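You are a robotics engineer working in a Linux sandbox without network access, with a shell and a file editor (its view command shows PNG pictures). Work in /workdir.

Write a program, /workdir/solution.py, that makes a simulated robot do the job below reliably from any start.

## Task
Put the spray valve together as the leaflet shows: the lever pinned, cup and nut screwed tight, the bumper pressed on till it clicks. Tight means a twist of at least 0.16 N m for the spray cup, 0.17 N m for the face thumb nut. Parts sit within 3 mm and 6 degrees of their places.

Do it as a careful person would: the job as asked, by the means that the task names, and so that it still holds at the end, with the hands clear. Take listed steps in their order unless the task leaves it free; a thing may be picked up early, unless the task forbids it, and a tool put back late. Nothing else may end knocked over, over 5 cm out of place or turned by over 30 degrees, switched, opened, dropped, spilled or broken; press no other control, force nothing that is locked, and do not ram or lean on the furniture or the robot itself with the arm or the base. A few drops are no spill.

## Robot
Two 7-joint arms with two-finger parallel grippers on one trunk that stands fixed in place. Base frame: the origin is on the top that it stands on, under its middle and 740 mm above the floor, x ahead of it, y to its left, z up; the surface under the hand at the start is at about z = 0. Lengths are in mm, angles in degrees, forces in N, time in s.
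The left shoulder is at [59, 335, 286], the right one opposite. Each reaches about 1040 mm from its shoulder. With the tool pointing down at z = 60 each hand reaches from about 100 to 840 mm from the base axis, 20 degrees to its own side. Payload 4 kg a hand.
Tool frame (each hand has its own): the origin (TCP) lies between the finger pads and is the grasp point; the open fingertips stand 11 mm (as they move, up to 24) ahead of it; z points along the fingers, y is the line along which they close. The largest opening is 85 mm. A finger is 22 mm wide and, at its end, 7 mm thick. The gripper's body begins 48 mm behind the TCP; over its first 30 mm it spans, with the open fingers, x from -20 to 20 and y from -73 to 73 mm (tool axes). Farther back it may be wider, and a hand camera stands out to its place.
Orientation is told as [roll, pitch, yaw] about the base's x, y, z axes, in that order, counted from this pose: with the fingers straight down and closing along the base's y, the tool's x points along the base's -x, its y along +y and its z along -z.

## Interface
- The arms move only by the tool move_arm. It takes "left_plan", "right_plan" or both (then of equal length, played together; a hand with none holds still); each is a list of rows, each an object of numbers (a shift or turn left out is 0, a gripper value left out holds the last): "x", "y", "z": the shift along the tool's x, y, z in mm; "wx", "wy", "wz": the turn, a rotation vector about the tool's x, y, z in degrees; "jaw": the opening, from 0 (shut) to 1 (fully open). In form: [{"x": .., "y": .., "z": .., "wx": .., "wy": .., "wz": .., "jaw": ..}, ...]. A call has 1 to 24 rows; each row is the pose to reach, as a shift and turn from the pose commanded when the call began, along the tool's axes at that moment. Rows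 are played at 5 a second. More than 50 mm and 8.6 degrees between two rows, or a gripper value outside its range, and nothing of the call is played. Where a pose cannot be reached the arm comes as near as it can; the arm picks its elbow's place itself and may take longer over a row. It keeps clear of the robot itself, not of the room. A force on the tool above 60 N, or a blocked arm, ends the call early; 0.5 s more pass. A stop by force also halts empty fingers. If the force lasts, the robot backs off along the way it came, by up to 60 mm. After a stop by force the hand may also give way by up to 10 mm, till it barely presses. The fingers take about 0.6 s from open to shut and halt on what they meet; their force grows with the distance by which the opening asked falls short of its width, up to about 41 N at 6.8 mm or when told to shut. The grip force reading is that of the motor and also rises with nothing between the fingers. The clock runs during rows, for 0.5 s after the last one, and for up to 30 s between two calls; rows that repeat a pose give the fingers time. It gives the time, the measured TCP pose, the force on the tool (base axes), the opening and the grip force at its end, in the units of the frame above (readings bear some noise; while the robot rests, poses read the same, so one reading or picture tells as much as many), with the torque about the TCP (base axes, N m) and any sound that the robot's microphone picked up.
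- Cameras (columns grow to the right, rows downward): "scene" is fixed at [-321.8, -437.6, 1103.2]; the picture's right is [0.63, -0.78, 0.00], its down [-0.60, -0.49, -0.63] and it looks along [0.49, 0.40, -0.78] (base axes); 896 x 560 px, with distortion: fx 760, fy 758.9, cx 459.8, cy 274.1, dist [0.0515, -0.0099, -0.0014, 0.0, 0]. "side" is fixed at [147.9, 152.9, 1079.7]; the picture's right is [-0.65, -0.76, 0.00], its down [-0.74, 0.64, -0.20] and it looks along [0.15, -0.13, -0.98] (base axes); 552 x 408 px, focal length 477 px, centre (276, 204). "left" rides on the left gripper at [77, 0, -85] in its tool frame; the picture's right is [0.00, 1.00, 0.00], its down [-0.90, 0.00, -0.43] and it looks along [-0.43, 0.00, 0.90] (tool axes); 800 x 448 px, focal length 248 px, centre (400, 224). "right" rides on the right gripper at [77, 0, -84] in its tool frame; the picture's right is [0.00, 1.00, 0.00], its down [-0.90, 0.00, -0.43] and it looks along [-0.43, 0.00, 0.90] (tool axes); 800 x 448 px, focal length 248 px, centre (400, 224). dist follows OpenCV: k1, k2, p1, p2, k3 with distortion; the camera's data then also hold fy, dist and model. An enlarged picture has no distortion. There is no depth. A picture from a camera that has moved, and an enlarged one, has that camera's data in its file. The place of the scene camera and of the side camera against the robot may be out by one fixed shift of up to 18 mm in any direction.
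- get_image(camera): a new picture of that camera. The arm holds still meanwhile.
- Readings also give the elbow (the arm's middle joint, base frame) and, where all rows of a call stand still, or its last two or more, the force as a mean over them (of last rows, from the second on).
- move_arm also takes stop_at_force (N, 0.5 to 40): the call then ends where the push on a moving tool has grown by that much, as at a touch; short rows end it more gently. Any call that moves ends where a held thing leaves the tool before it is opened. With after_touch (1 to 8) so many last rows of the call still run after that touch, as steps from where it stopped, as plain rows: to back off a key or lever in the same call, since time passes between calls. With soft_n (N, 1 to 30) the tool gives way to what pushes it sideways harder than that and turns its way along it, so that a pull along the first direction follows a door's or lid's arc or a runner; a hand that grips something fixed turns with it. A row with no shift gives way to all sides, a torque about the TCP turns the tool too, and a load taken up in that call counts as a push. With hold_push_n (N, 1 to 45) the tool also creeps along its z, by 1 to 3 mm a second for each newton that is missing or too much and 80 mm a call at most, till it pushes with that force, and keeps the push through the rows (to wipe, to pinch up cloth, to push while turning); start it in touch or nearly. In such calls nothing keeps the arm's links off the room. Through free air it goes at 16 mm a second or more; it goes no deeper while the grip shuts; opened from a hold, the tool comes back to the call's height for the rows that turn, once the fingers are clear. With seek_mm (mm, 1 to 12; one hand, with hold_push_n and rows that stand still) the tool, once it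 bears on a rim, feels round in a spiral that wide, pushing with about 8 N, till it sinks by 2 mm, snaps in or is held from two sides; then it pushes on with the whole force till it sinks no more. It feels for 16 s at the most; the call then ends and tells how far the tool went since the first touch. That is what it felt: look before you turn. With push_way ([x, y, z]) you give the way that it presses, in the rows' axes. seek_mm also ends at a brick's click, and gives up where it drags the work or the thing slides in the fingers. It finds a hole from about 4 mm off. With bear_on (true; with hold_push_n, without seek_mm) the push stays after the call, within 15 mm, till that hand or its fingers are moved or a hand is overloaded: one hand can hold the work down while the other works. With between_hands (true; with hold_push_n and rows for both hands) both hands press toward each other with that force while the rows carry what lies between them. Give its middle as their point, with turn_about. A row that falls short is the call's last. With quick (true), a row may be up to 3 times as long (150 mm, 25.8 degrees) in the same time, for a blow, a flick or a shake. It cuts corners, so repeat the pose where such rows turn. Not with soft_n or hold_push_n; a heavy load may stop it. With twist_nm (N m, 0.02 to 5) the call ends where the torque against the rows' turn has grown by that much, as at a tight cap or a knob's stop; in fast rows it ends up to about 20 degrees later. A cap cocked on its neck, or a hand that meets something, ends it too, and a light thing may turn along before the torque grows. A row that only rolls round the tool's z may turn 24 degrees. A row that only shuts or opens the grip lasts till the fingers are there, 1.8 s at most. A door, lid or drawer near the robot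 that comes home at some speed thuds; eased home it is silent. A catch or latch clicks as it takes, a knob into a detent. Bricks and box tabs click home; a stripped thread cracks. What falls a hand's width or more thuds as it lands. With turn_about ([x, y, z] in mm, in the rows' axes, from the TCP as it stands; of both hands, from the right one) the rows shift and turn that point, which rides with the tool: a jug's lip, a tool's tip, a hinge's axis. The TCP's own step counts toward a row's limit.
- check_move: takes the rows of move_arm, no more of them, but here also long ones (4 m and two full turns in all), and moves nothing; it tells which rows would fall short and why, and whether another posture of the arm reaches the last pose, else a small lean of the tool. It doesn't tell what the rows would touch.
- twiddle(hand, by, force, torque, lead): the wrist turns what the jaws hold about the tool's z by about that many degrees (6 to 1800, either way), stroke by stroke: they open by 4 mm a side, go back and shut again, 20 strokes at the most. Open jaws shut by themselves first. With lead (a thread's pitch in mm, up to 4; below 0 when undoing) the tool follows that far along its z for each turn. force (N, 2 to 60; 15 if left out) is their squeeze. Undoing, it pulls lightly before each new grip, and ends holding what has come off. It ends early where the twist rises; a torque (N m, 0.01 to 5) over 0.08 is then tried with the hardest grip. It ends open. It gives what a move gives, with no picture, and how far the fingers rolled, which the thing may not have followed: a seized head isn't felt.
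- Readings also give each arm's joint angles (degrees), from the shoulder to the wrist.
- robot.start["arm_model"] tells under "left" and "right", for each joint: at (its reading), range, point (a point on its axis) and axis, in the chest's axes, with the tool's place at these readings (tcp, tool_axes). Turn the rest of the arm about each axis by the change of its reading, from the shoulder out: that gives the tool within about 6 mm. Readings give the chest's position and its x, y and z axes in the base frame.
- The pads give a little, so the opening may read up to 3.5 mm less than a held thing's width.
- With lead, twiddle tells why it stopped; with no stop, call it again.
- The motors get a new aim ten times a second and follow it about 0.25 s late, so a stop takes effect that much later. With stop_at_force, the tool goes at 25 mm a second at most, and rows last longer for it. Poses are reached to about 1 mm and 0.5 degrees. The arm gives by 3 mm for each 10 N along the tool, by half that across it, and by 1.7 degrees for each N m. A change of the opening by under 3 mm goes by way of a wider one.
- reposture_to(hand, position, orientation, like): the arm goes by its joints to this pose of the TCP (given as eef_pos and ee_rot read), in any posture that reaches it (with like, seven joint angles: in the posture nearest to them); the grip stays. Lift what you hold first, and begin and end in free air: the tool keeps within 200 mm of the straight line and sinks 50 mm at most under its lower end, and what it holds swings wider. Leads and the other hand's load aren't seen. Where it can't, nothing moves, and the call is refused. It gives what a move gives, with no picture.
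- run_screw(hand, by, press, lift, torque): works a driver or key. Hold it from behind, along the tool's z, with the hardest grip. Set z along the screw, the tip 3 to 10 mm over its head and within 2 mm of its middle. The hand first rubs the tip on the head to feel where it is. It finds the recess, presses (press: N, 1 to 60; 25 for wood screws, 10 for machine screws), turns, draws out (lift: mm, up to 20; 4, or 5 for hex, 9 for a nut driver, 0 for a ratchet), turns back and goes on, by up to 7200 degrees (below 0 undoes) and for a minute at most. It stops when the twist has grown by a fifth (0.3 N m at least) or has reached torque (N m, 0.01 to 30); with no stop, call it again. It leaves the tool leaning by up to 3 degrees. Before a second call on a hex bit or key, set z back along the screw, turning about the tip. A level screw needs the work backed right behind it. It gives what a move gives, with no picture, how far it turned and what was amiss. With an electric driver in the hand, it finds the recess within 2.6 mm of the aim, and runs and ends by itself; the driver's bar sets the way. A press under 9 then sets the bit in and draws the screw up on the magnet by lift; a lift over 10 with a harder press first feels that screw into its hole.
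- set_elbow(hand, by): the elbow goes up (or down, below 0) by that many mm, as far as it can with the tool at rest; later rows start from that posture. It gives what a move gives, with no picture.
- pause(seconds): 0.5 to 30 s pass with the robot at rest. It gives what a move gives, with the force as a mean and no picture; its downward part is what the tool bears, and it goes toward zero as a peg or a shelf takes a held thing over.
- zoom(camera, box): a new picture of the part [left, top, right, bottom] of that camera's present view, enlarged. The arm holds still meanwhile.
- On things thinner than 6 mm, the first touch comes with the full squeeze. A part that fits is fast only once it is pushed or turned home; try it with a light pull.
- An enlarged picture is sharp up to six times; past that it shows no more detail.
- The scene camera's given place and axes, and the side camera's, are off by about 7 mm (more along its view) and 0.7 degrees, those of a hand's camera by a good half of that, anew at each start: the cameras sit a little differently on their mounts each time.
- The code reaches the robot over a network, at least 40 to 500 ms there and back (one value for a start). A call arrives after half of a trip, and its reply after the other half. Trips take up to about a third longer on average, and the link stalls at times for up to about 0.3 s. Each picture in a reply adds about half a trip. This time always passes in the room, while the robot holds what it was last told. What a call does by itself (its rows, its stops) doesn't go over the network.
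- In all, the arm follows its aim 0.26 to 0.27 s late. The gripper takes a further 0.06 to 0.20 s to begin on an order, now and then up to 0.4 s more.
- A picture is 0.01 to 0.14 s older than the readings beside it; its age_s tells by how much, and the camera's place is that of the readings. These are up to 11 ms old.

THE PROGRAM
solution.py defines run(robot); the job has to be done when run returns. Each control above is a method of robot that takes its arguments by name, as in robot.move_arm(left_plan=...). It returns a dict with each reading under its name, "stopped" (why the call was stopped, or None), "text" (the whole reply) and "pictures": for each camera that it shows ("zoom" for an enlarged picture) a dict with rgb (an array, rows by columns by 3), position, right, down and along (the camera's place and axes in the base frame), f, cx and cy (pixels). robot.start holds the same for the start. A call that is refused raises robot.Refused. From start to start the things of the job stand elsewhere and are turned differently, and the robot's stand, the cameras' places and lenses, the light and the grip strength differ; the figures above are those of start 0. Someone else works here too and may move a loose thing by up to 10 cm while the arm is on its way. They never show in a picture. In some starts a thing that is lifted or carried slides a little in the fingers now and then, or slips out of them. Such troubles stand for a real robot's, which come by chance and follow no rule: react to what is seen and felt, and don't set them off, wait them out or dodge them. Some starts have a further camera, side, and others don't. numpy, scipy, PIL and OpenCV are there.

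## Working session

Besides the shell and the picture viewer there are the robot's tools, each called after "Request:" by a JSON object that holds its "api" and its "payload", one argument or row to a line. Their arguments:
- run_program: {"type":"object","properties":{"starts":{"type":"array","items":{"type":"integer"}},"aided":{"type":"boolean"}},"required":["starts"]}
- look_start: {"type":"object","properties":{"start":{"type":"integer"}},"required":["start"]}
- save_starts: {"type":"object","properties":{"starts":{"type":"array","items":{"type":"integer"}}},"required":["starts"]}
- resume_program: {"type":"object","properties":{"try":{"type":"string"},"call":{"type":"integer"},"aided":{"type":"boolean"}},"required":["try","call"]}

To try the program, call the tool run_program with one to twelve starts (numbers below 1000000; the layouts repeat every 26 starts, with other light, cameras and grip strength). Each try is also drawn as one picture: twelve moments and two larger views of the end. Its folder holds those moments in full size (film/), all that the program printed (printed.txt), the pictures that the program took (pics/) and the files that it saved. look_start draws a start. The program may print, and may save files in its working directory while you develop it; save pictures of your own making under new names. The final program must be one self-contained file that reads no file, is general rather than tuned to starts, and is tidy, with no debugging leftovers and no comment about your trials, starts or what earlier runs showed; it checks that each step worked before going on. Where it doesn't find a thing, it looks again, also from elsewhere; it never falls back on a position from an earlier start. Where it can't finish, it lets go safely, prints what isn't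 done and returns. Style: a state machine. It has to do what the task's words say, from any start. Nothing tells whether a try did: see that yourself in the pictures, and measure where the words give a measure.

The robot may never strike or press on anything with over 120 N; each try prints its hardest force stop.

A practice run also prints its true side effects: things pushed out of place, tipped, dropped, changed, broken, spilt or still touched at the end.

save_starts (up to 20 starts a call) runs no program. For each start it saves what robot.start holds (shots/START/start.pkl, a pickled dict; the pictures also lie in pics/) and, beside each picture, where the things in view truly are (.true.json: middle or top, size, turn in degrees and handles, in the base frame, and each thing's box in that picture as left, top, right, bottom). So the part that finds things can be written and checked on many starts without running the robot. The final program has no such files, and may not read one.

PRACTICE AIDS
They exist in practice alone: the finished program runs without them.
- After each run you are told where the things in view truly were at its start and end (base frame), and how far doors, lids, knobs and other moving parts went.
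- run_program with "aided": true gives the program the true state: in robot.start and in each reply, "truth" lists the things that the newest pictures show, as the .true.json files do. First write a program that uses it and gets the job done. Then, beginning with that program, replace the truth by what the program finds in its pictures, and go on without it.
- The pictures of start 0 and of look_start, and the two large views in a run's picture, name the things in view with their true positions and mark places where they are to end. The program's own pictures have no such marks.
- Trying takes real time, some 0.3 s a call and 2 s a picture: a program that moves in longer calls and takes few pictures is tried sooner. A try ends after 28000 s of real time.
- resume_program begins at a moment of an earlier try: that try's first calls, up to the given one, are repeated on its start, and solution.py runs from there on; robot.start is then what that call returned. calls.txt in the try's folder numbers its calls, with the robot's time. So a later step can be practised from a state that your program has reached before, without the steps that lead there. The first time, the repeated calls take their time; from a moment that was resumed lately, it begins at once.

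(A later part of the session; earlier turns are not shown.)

```bash
cd /workdir; wc -l src/*.py; cat src/a_geometry.py src/b_kinematics.py src/c_camera.py
```

```text
  125 src/a_geometry.py
   86 src/b_kinematics.py
   92 src/c_camera.py
  106 src/d_room.py
  290 src/e_hand.py
  144 src/f_shapes.py
  182 src/g_fitting.py
   88 src/h_parts.py
  178 src/i_finding.py
   66 src/j_grips.py
  165 src/k_bench.py
 1522 total
import copy
import functools
import itertools

import cv2
import numpy as np
from scipy import ndimage
from scipy.sparse import csgraph
from scipy.spatial.transform import Rotation


# ---------------------------------------------------------------- geometry
# A pose is a 4 x 4 matrix. Lengths are in mm, angles in degrees.

X, Y, Z = np.eye(3)
DOWN = np.diag([-1.0, 1.0, -1.0, 1.0])


def unit(v):
    v = np.asarray(v, float)
    return v / np.maximum(np.linalg.norm(v, axis=-1, keepdims=True), 1e-12)


def norm(v):
    return float(np.linalg.norm(v))


def wrap(angle):
    return (angle + 180.0) % 360.0 - 180.0


def heading(angle):
    return np.array([np.cos(np.radians(angle)), np.sin(np.radians(angle)), 0.0])


def bearing(v):
    return float(np.degrees(np.arctan2(v[1], v[0])))


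def angle_between(a, b):
    return float(np.degrees(np.arccos(np.clip(unit(a) @ unit(b), -1.0, 1.0))))


def pose(rotation, position):
    T = np.eye(4)
    T[:3, :3], T[:3, 3] = rotation, position
    return T


def shift(x=0.0, y=0.0, z=0.0):
    return pose(np.eye(3), [x, y, z])


def turn(axis, angle=1.0):
    """Turn about an axis; with no angle the axis is a rotation vector."""
    return pose(cv2.Rodrigues(np.radians(np.asarray(axis, float) * angle))[0], 0.0)


def turn_vector(T):
    return np.degrees(Rotation.from_matrix(T[:3, :3]).as_rotvec())


def swing(a, b):
    """The least turn that takes direction a to direction b."""
    axis = np.cross(a, b)
    if norm(axis) < 1e-9:
        axis = np.cross(a, X if abs(a[0]) < 0.9 else Y)
    return turn(unit(axis), angle_between(a, b))


def inverse(T):
    return pose(T[:3, :3].T, -T[:3, :3].T @ T[:3, 3])


def carry(T, points):
    return np.asarray(points, float) @ T[:3, :3].T + T[:3, 3]


def placed(T, position):
    return pose(T[:3, :3], position)


def raised(T, height):
    return shift(z=height) @ T


def apart(A, B):
    """Distance and angle between two poses."""
    return norm(A[:3, 3] - B[:3, 3]), norm(turn_vector(inverse(A) @ B))


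def mirrored(T):
    """The mirror image of a pose in the plane y = 0."""
    return T * np.outer([1, -1, 1, 1], [1, -1, 1, 1])


def pointing(camera, lean=0.0):
    """The tool pointing down, its camera toward a bearing; lean tips the fingers that way too."""
    return turn(Z, camera + 180.0) @ DOWN @ turn(Y, lean)


def reaching(T, own_point, point):
    """T shifted so that a point of its own frame comes to lie at point."""
    return placed(T, np.asarray(point, float) - T[:3, :3] @ np.asarray(own_point, float))


def about(frame, T):
    """The motion T, given in the axes of frame, as one in the outer axes."""
    return frame @ T @ inverse(frame)


def from_reading(position, angles):
    return pose(Rotation.from_euler("xyz", angles, degrees=True).as_matrix(), position) @ DOWN


def to_reading(T):
    angles = Rotation.from_matrix((T @ DOWN)[:3, :3]).as_euler("xyz", degrees=True)
    return [float(v) for v in T[:3, 3]], [float(v) for v in angles]


def blend(A, B, step=45.0, turn_step=8.0):
    """Poses on the straight way from A (left out) to B."""
    vector = turn_vector(inverse(A) @ B)
    count = np.ceil(max(norm(B[:3, 3] - A[:3, 3]) / step, norm(vector) / turn_step, 1.0) - 1e-6)
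    return [placed(A @ turn(vector, s), A[:3, 3] + s * (B[:3, 3] - A[:3, 3])) for s in np.arange(1, count + 1) / count]


# -------------------------------------------------------------- kinematics

class Linkage:
    """One arm as a ball joint, an elbow and a ball joint: near enough to plan with."""

    def __init__(self, model, chest, side):
        points = np.array(model["point"], float) + chest
        self.shoulder = np.array([points[0, 0], points[0, 1], points[1, 2]])
        self.upper = norm(points[3] - points[1])
        self.fore = norm(points[5] - points[3])
        self.hand = norm(np.array(model["tcp"]) + chest - points[5])
        self.limits = np.array(model["range"], float)
        self.out = 1.0 if side == "left" else -1.0
        self.signs = np.array([-self.out, 1, self.out, 1, self.out, 1, self.out])
        self.rest = self.solve(placed(turn(Z, 180.0) @ DOWN, self.shoulder + [330.0, 30.0 * self.out, 90.0]), 15.0)

    def forward(self, joints):
        """The tool's pose, the elbow and the wrist."""
        q = np.asarray(joints, float) * self.signs
        A = shift(*self.shoulder) @ turn(Z, q[0]) @ turn(Y, q[1]) @ turn(Z, q[2]) @ shift(z=self.upper)
        B = A @ turn(Y, q[3]) @ shift(z=self.fore)
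        T = B @ turn(Z, q[4]) @ turn(Y, q[5]) @ turn(Z, q[6] + 180.0) @ shift(z=self.hand)
        return T, A[:3, 3], B[:3, 3]

    def solve(self, T, swivel):
        """Joints for a tool pose with the elbow swung outward by swivel; None out of reach."""
        reach = T[:3, 3] - self.hand * T[:3, 2] - self.shoulder
        length = norm(reach)
        if not abs(self.upper - self.fore) + 1.0 < length < self.upper + self.fore - 1.0:
            return None
        along = reach / length
        up = turn(along, -self.out * swivel)[:3, :3] @ unit(Z - along * along[2])
        foot = (self.upper ** 2 - self.fore ** 2 + length ** 2) / (2 * length)
        elbow = foot * along + np.sqrt(self.upper ** 2 - foot ** 2) * up
        upper, fore = unit(elbow), unit(reach - elbow)
        hinge = unit(np.cross(upper, fore))
        A = np.stack([np.cross(hinge, upper), hinge, upper], 1)
        B = np.stack([np.cross(hinge, fore), hinge, fore], 1)
        W = B.T @ T[:3, :3] @ np.diag([-1.0, -1.0, 1.0])
        joints = wrap(np.array([*self.euler(A), angle_between(upper, fore), *self.euler(W)]) * self.signs)
        return self.mirrored(joints) if upper[:2] @ reach[:2] < 0 else joints

    @staticmethod
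    def mirrored(joints):
        """The same posture with the shoulder turned round."""
        return wrap(joints * [1, -1, 1, 1, 1, 1, 1] + [180, 0, 180, 0, 0, 0, 0])

    @staticmethod
    def euler(R):
        return np.degrees([np.arctan2(R[1, 2], R[0, 2]), np.arccos(np.clip(R[2, 2], -1, 1)),
                           np.arctan2(R[2, 1], -R[2, 0])])

    def margin(self, joints):
        """Degrees to the nearest end of a joint's range, or to a straight wrist or elbow."""
        return float(min(np.min(joints - self.limits[:, 0]), np.min(self.limits[:, 1] - joints),
                         abs(joints[5]) - 14.0, joints[3] - 14.0))

    def effort(self, start, goal):
        """What it costs to go from one posture to another and to work there."""
        return float(np.abs(goal - start).max() + 0.2 * norm(goal - start) + 7.0 * max(0.0, 20.0 - self.margin(goal)))

    def posture(self, T, start):
        """The handiest posture for a tool pose, elbow up and a little out; None out of reach."""
        choices = []
        for swivel in (15, 0, 30, 45, -15, 60):
            joints = self.solve(T, swivel)
            if joints is None:
                return None
            choices.append((self.effort(start, joints) + 0.6 * abs(swivel - 15), len(choices), joints))
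        return min(choices)[2]

    def sweep(self, A, start, B, goal):
        """The tool's poses and the joints from A to B while the joints go straight from start to goal."""
        count = int(max(np.abs(goal - start).max() / 9.0, np.abs(goal - start)[:4].max() / 2.5)) + 2
        shares = np.linspace(0, 1, count)
        joints = [start + s * (goal - start) for s in shares]
        poses = [self.forward(q)[0] for q in joints]
        first, last = A[:3, 3] - poses[0][:3, 3], B[:3, 3] - poses[-1][:3, 3]
        return [shift(*(1 - s) * first + s * last) @ P for s, P in zip(shares, poses)], joints

    def balls(self, joints):
        """Points along the upper arm and the forearm."""
        _, elbow, wrist = self.forward(joints)
        return np.vstack([np.linspace(self.shoulder, elbow, 8)[2:], np.linspace(elbow, wrist, 7)])


# ----------------------------------------------------------------- cameras

MOUNT = shift(76.8, 0.0, -84.6) @ turn(Y, -25.5) @ turn(Z, 90.0)
FOCAL, WIDTH, HEIGHT = 248.1, 800, 448


class View:
    """A picture with the pose of its camera (x right, y down, z along)."""

    def __init__(self, picture, correction=np.eye(4)):
        axes = np.array([picture["right"], picture["down"], picture["along"]], float).T
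        u, _, vt = np.linalg.svd(axes)
        self.given = pose(u @ vt, picture["position"])
        self.pose = self.given @ correction
        self.rgb = np.ascontiguousarray(picture["rgb"], dtype=np.uint8)
        self.focal = np.array([picture["f"], picture.get("fy", picture["f"])], float)
        self.centre = np.array([picture["cx"], picture["cy"]], float) - 0.5
        self.distortion = np.array(picture.get("dist") or np.zeros(5), float)
        self.size = np.array(self.rgb.shape[1::-1])
        self.tool, self.opening = None, None

    @property
    def eye(self):
        return self.pose[:3, 3]

    def paints(self):
        return paint_maps(self.rgb)

    def window(self, low, high, zoom=1.0):
        """The part of this view between two corners (in pixels), enlarged."""
        low, high = (np.clip(np.round(corner), 0, self.size).astype(int) for corner in (low, high))
        view = copy.copy(self)
        view.__dict__.pop("paints", None)
        view.size = np.round((high - low) * zoom).astype(int)
        view.rgb = cv2.resize(self.rgb[low[1]:high[1], low[0]:high[0]], tuple(view.size), interpolation=cv2.INTER_CUBIC)
        gain = view.size / (high - low)
        view.focal, view.centre = self.focal * gain, (self.centre - low + 0.5) * gain - 0.5
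        return view

    def around(self, points, margin):
        """The window that holds some points and a margin in pixels."""
        pixels = np.clip(self.project(points), 0, self.size)
        return self.window(pixels.min(0) - margin, pixels.max(0) + margin)

    def project(self, points):
        c = (np.asarray(points, float) - self.eye) @ self.pose[:3, :3]
        xy = c[..., :2] / np.maximum(c[..., 2:], 1e-3)
        if self.distortion.any():
            k1, k2, p1, p2, k3 = self.distortion
            x, y = np.moveaxis(np.clip(xy, -1.5, 1.5), -1, 0)
            r = x * x + y * y
            gain = 1 + r * (k1 + r * (k2 + r * k3))
            xy = np.stack([x * gain + 2 * p1 * x * y + p2 * (r + 2 * x * x),
                           y * gain + p1 * (r + 2 * y * y) + 2 * p2 * x * y], -1)
        return xy * self.focal + self.centre

    def rays(self, pixels):
        xy = (np.asarray(pixels, float) - self.centre) / self.focal
        return unit(np.concatenate([xy, np.ones_like(xy[..., :1])], -1) @ self.pose[:3, :3].T)

    def on_level(self, pixels, height):
        rays = self.rays(pixels)
        return self.eye + rays * ((height - self.eye[2]) / np.minimum(rays[..., 2:], -1e-3))

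    def contains(self, pixels, border=2.0):
        return np.all((pixels >= border) & (pixels <= self.size - 1 - border), -1)


def sample(image, pixels):
    """The image's values at pixels (an array of any shape by 2)."""
    flat = np.clip(pixels, -1e4, 1e4).reshape(-1, 2).astype(np.float32)
    count = len(flat)
    grid = np.zeros((-(-max(count, 1) // 1024) * 1024, 2), np.float32)
    grid[:count] = flat
    values = cv2.remap(image, grid.reshape(-1, 1024, 2), None, cv2.INTER_LINEAR, borderMode=cv2.BORDER_REPLICATE)
    return values.reshape(len(grid), -1)[:count].reshape(pixels.shape[:-1] + image.shape[2:])


def mosaic(wide, tiles):
    """One fine view, made of a wide one and enlarged tiles of it; each tile has an exposure of its own."""
    whole = wide.window((130, 0), (670, 345), tiles[0].focal[0] / wide.focal[0])
    for tile in tiles:
        gain = whole.focal / tile.focal
        warp = np.column_stack([np.diag(gain), whole.centre - gain * tile.centre])
        cover = cv2.warpAffine(np.ones(tile.rgb.shape[:2], np.uint8), warp, tuple(whole.size), flags=cv2.INTER_NEAREST) > 0
        fine = cv2.warpAffine(tile.rgb, warp, tuple(whole.size), borderMode=cv2.BORDER_REPLICATE)[cover]
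        exposure = np.median((whole.rgb[cover][::7] + 1.0) / (fine[::7] + 1.0), axis=0)
        whole.rgb[cover] = np.clip(fine * exposure + 0.5, 0, 255)
    return whole
```

```bash
cd /workdir; cat src/d_room.py src/e_hand.py
```

```text
# --------------------------------------------------------------- clearance

FULL_OPENING = 85.0


def tip_reach(opening):
    """How far the fingertips stand ahead of the TCP."""
    return 24.3 - 57.15 + np.sqrt(57.15 ** 2 - (opening / 2 - 5.6) ** 2)


def spaced(corners, spacing):
    corners = np.asarray(corners, float)
    return np.vstack([np.linspace(a, b, int(norm(b - a) / spacing) + 2) for a, b in zip(corners, corners[1:])])


def box_skin(low, high, spacing=9.0):
    axes = [np.linspace(a, b, int((b - a) / spacing) + 2) for a, b in zip(low, high)]
    points = np.stack(np.meshgrid(*axes), -1).reshape(-1, 3)
    return points[np.any((points == low) | (points == high), 1)]


def tube_skin(radius, first, last, spacing=14.0):
    return np.array([radius * heading(a) + z * Z for z in np.arange(first, last, spacing) for a in range(0, 360, 18)])


HAND_BACK = np.vstack([
    box_skin([-30, -42, -100], [30, 42, -66]), tube_skin(40, -170, -95), tube_skin(47, -355, -170, 20.0),
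    box_skin([-55, -15, -120], [-32, 15, -84]), box_skin([63, -17, -114], [97, 17, -82]),
    box_skin([32, -46, -166], [78, 46, -138], 14.0)])


@functools.lru_cache(maxsize=64)
def hand_skin(opening):
    """Points on the hand's surface, in the tool frame."""
    inner, tip = opening / 2, tip_reach(opening)
    spread = opening / FULL_OPENING
    finger = spaced([(inner, tip - 37), (inner, tip), (inner + 8.5, tip), (inner + 8.5, tip - 6),
                     (inner + 13, tip - 10), (inner + 14, tip - 30)], 3.0)
    links = spaced([(inner + 1, tip - 40), (inner + 18, tip - 37), (inner + 33, tip - 49),
                    (63 + 12 * spread, -60 - 22 * spread), (56 + 14 * spread, -72 - 22 * spread), (40, -92)], 5.0)
    palm = spaced([(0, -48), (inner + 1, min(tip - 40, -48))], 6.0)
    half = [(x, y, z) for outline, xs in ((finger, np.linspace(-11, 11, 5)), (links, np.linspace(-16, 16, 5)),
                                          (palm, (-20, 0, 20))) for x in xs for y, z in outline]
    return np.vstack([half, np.array(half) * [1, -1, 1], HAND_BACK])


class Solid:
    """A box (three half sizes), a cylinder (radius and half height) or a ball (radius) round a pose."""

    def __init__(self, T, *half):
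        self.inverse, self.half = inverse(T), np.array(half, float)

    def distance(self, points):
        local = np.abs(carry(self.inverse, points))
        if len(self.half) == 1:
            return np.linalg.norm(local, axis=-1) - self.half[0]
        if len(self.half) == 2:
            local = np.stack([np.hypot(local[..., 0], local[..., 1]), local[..., 2]], -1)
        beyond = local - self.half
        return np.linalg.norm(np.maximum(beyond, 0), axis=-1) + np.minimum(beyond.max(-1), 0)


def block(T, low, high):
    low, high = np.array(low, float), np.array(high, float)
    return Solid(T @ shift(*(low + high) / 2), *(high - low) / 2)


def post(T, radius, bottom, top):
    return Solid(T @ shift(z=(bottom + top) / 2), radius, (top - bottom) / 2)


def clearance(points, solids, radii=0.0):
    """For each set of points (or of balls), the least distance to the solids; at most 60 mm."""
    least = np.full(points.shape[:-2], 60.0)
    flat = points.reshape(-1, 3)
    sparse_points = flat[::7]
    for solid in solids:
        if len(flat) < 400 or solid.distance(sparse_points).min() < 220.0:
            least = np.minimum(least, (solid.distance(points) - radii).min(-1))
    return least


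def tray_solids(T):
    rims = [block(T, [-170, y - 5, 0], [170, y + 5, 14]) for y in (-125, 125)]
    rims += [block(T, [x - 5, -130, 0], [x + 5, 130, 14]) for x in (-165, 165)]
    return rims + [block(T, [-170, -130, 0], [170, 130, 4])]


def leaflet_solids(T):
    """T: the middle of the front foot, x pointing into the leaflet."""
    return [block(T @ turn(Y, 30.0), [-3, -213, -10], [50, 213, 312]), block(T, [150, -213, 0], [200, 213, 268])]


class Room:
    """What stands about, by name."""

    def __init__(self):
        self.things = {"table": [block(np.eye(4), [-2000, -2000, -500], [2000, 2000, 0])],
                       "trunk": [post(np.eye(4), 58, 0, 125), block(np.eye(4), [-110, -45, 115], [100, 45, 150]),
                                 post(np.eye(4), 32, 0, 1500), post(shift(60, 330), 60, 0, 340),
                                 post(shift(60, -330), 60, 0, 340)]}

    def solids(self, without=()):
        return [solid for name, solids in self.things.items() if name not in without for solid in solids]


# ------------------------------------------------------------------- hands

class Trouble(Exception):
    """A step did not go as planned."""


class Link:
    """The line to the robot; it keeps the newest readings."""

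    def __init__(self, robot):
        self.robot = robot
        self.readings = dict(robot.start)

    def call(self, name, **arguments):
        reply = getattr(self.robot, name)(**arguments)
        if name != "check_move":
            self.readings.update(reply)
        return reply


class Hand:
    def __init__(self, link, room, side):
        self.link, self.room, self.side = link, room, side
        self.other = None
        self.part, self.held, self.width = None, np.eye(4), 0.0
        start = link.robot.start
        self.linkage = Linkage(start["arm_model"][side], np.array(start["chest position"]), side)
        self.correction = np.eye(4)
        self.bias = np.zeros(3)
        self.aim = self.reading
        self.note_bias(View(start["pictures"][side]))
        self.park = placed(pointing(0.0), self.linkage.shoulder + [300.0, 160.0 * self.linkage.out, 90.0])

    def read(self, name):
        return self.link.readings[self.side + "_" + name]

    @property
    def reading(self):
        return from_reading(self.read("eef_pos"), self.read("ee_rot"))

    @property
    def pose(self):
        return shift(*self.bias) @ self.reading

    @property
    def joints(self):
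        return np.array(self.read("joint angles"), float)

    @property
    def opening(self):
        return float(self.read("gripper_width"))

    @property
    def load(self):
        """Points on what the hand holds, in the tool frame."""
        return carry(self.held, self.part.skin[::5]) if self.part else np.zeros((0, 3))

    def check_hold(self, reply):
        if self.part and ("left the tool" in (reply["stopped"] or "") or self.opening < self.width - 4.0):
            name, self.part = self.part.name, None
            raise Trouble("the %s has left the fingers" % name)

    def note_bias(self, view):
        """A picture tells the tool's place more exactly than the pose reading does."""
        bias = (view.given @ inverse(MOUNT))[:3, 3] - self.reading[:3, 3]
        if norm(bias) < 2.5:
            self.bias = bias

    # -- moving

    def rows(self, poses, opening=None):
        rows, last = [], np.zeros(3)
        for T in poses:
            step = inverse(self.aim) @ shift(*-self.bias) @ T
            vector = turn_vector(step)
            last = min((vector + 360.0 * k * unit(vector) for k in (-1, 0, 1)), key=lambda v: norm(v - last))
            row = dict(zip(("x", "y", "z", "wx", "wy", "wz"), map(float, [*step[:3, 3], *last])))
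            if opening is not None:
                row["jaw"] = float(np.clip(opening / FULL_OPENING, 0.0, 1.0))
            rows.append(row)
        return rows

    @property
    def goal(self):
        """The pose that the hand was last told to take."""
        return shift(*self.bias) @ self.aim

    def play(self, poses, opening=None, **options):
        """Go through the poses; the reply of the last call, which may have been stopped."""
        for first in range(0, len(poses), 24):
            batch = poses[first:first + 24]
            reply = self.link.call("move_arm", **{self.side + "_plan": self.rows(batch, opening)}, **options)
            self.aim = shift(*-self.bias) @ batch[-1]
            distance, angle = apart(self.aim, self.reading)
            ended = reply["stopped"] or distance > 12.0 or angle > 5.0
            if ended or "hold_push_n" in options:
                self.aim = self.reading
            self.check_hold(reply)
            if ended:
                break
        return reply

    def line(self, T, step=45.0, opening=None, **options):
        return self.play(blend(self.goal, T, step, min(8.0, step)), opening, **options)

    def slide(self, vector, step=45.0, opening=None, **options):
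        return self.line(shift(*vector) @ self.goal, step, opening, **options)

    def set_fingers(self, opening, rows=1):
        return self.play([self.goal] * rows, opening)

    def approach(self, T, step=12.0, force=6.0):
        """Go straight to T, which should be free of all touch."""
        if self.line(T, step, stop_at_force=force)["stopped"] or apart(self.pose, T)[0] > 5.0:
            raise Trouble("the %s hand met something on its way" % self.side)

    def trim(self, T, across=np.zeros(3), within=0.35):
        """Take out what is left of the error at T, all of it or that across a direction."""
        for _ in range(3):
            error = T[:3, 3] - self.pose[:3, 3]
            error -= across * (error @ across)
            if norm(error) <= within:
                break
            self.slide(0.8 * error)

    def press(self, way, force, **options):
        """Creep along a way (in the base frame) until the tool pushes with that force."""
        return self.play([self.goal] * 5, hold_push_n=force, push_way=[float(v) for v in way @ self.goal[:3, :3]], **options)

    def release(self, opening):
        """Open the fingers where the hand truly is."""
        self.part = None
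        self.set_fingers(opening, 2)

    def work(self, name, **arguments):
        """A control that moves the hand by itself."""
        reply = self.link.call(name, hand=self.side, **arguments)
        self.aim = self.reading
        self.check_hold(reply)
        return reply

    def solids(self, parked=False):
        """This arm and hand, as an obstacle to the other."""
        T, joints = (self.park, self.linkage.solve(self.park, 15.0)) if parked else (self.pose, self.joints)
        return [*(Solid(shift(*centre), 62.0) for centre in self.linkage.balls(joints)), post(T, 55, -350, -165),
                block(T, [-55, -60, -170], [97, 60, -80]), block(T, [-20, -75, -80], [20, 75, -15]),
                block(T, [-11, -self.opening / 2 - 14, -15], [11, self.opening / 2 + 14, 24]),
                *(self.part.solids(T @ self.held) if self.part else ())]

    def room_along(self, poses, joints, skin, solids):
        """How much room the hand and the arm have at each of some poses."""
        points = np.array([np.vstack([carry(T, skin), self.linkage.balls(q)[3:]]) for T, q in zip(poses, joints)])
        return clearance(points, solids, np.where(np.arange(points.shape[1]) < len(skin), 0.0, 50.0))

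    def halts(self, T, joints):
        """Places to halt at near a pose: drawn back, raised, or upright high above it."""
        halts = []
        for back, up in ((50, 0), (110, 0), (0, 70), (40, 130), (0, max(300.0 - T[2, 3], 40.0)), (90, 220)):
            P = raised(T @ shift(z=-back), up)
            near = self.linkage.posture(P, joints)
            if near is not None and self.linkage.margin(near) > -5.0:
                halts.append((P, near))
        away = (T[:3, 3] - self.linkage.shoulder) * [1, 1, 0]
        for reach, height in ((np.clip(norm(away), 300.0, 560.0), 320.0), (330.0, 420.0)):
            spot = self.linkage.shoulder * [1, 1, 0] + reach * unit(away) + height * Z
            near = self.linkage.solve(placed(DOWN, spot), 15.0)
            near[6] = np.clip(joints[6], -160.0, 160.0)
            halts.append((placed(self.linkage.forward(near)[0], spot), near))
        return halts

    def route(self, T, barred):
        """The quickest clear way to T as a list of halts (pose and joints), or None."""
        goal = self.linkage.posture(T, self.joints)
        if goal is None:
            return None
        skin = np.vstack([hand_skin(self.opening)[::3], self.load])
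        solids = self.room.solids() + self.other.solids()
        stops = [(self.pose, self.joints), (T, goal)]
        ends = list(zip([self.pose, T], self.room_along(*zip(*stops), skin, solids)))
        stops += self.halts(*stops[0]) + self.halts(*stops[1])
        stops.append((self.linkage.forward(self.linkage.rest)[0], self.linkage.rest))

        def clear(start, end):
            poses, joints = self.linkage.sweep(*start, *end)
            places = np.array([P[:3, 3] for P in poses])
            bulge = np.linalg.norm(places - np.linspace(places[0], places[-1], len(poses)), axis=1).max()
            if bulge > 170.0 or places[:, 2].min() < places[[0, -1], 2].min() - 40.0:
                return False
            wanted = [min(28.0, *(room + 0.15 * np.dot(apart(P, E), [1, 2]) for E, room in ends)) - 2.0 for P in poses]
            return bool(np.all(self.room_along(poses, joints, skin, solids) >= wanted))

        postures = np.array([joints for _, joints in stops])
        lengths = np.abs(postures[:, None] - postures).max(2) + 22.0
        for start, end in barred:
            lengths[np.ix_(np.abs(postures - start).max(1) < 6.0, np.abs(postures - end).max(1) < 1.0)] = 0.0
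        tried = set()
        while True:
            before = csgraph.dijkstra(lengths, indices=0, return_predecessors=True)[1]
            if before[1] < 0:
                return None
            path = [1]
            while path[0] != 0:
                path.insert(0, before[path[0]])
            for leg in zip(path, path[1:]):
                if leg not in tried and not clear(stops[leg[0]], stops[leg[1]]):
                    lengths[leg] = lengths[leg[::-1]] = 0.0
                    break
                tried.add(leg)
            else:
                return [stops[i] for i in path[1:]]

    def drive(self, T, joints):
        """Go to T by the joints; False if the robot will not."""
        position, orientation = to_reading(shift(*-self.bias) @ T)
        try:
            self.work("reposture_to", position=position, orientation=orientation, like=[float(q) for q in joints])
        except self.link.robot.Refused:
            return False
        distance, angle = apart(self.pose, T)
        if distance > 8.0 or angle > 4.0:
            raise Trouble("the %s arm was stopped on its way" % self.side)
        self.aim = shift(*-self.bias) @ T
        return True

    def travel(self, T, opening=None):
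        """Go to T by a way that keeps clear of the room and of the other arm."""
        barred = []
        while len(barred) < 5:
            halts = self.route(T, barred)
            if halts is None:
                break
            for halt in halts:
                if not self.drive(*halt):
                    barred.append((self.joints, halt[1]))
                    break
            else:
                if opening is not None and abs(opening - self.opening) > 1.5:
                    self.set_fingers(opening)
                return
        raise Trouble("the %s hand finds no way to its goal" % self.side)

    def make_way(self):
        if apart(self.pose, self.park)[0] > 20.0:
            self.travel(self.park)

    def cost(self, poses, opening, solids, room=8.0):
        """The effort of going through some poses; None if the arm cannot, or has too little room behind the fingers."""
        postures = [self.linkage.posture(poses[0], self.joints)]
        for T in poses[1:]:
            if postures[-1] is not None:
                postures.append(self.linkage.posture(T, postures[-1]))
        if postures[-1] is None or np.abs(np.diff(postures, axis=0)).max(initial=0.0) > 100.0:
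            return None
        margin = min(self.linkage.margin(joints) for joints in postures)
        skin = hand_skin(opening)
        if margin < 4.0 or self.room_along(poses, postures, skin[skin[:, 2] < -30.0], solids).min() < room:
            return None
        return 0.15 * np.abs(postures[0] - self.joints).max() + 3.0 * max(0.0, 22.0 - margin)

    # -- looking

    def zoom(self, box):
        """An enlarged picture of this hand's camera, taken at rest; a whole one without a box."""
        for _ in range(4):
            before = self.reading
            if box is None:
                picture = self.link.call("get_image", camera=self.side)["pictures"][self.side]
            else:
                picture = self.link.call("zoom", camera=self.side, box=[int(round(v)) for v in box])["pictures"]["zoom"]
            if np.dot(apart(before, self.reading), [1.0, 2.0]) < 0.6:
                break
        view = View(picture, self.correction)
        self.note_bias(view)
        view.tool, view.opening = view.given @ inverse(MOUNT), self.opening
        return view

    def look(self, points, margin=6.0):
        """A picture enlarged to hold some points and a margin round them."""
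        c = carry(inverse(self.pose @ MOUNT @ self.correction), points)
        depths, middle = np.maximum(c[:, 2:], 20.0), np.array([WIDTH, HEIGHT]) / 2
        low, high = (FOCAL * (c[:, :2] - margin) / depths).min(0), (FOCAL * (c[:, :2] + margin) / depths).max(0)
        half = middle * np.clip(((high - low) / 2 / middle).max(), 1 / 6, 1.0)
        centre = np.clip(middle + (low + high) / 2, half, 2 * middle - half)
        return self.zoom([*(centre - half), *(centre + half)])

    def overlook(self):
        """A fine view of all that lies under the hand."""
        return mosaic(self.zoom(None), [self.zoom([u, v, u + 240, v + 135]) for u in (160, 400) for v in (0, 130)])
```

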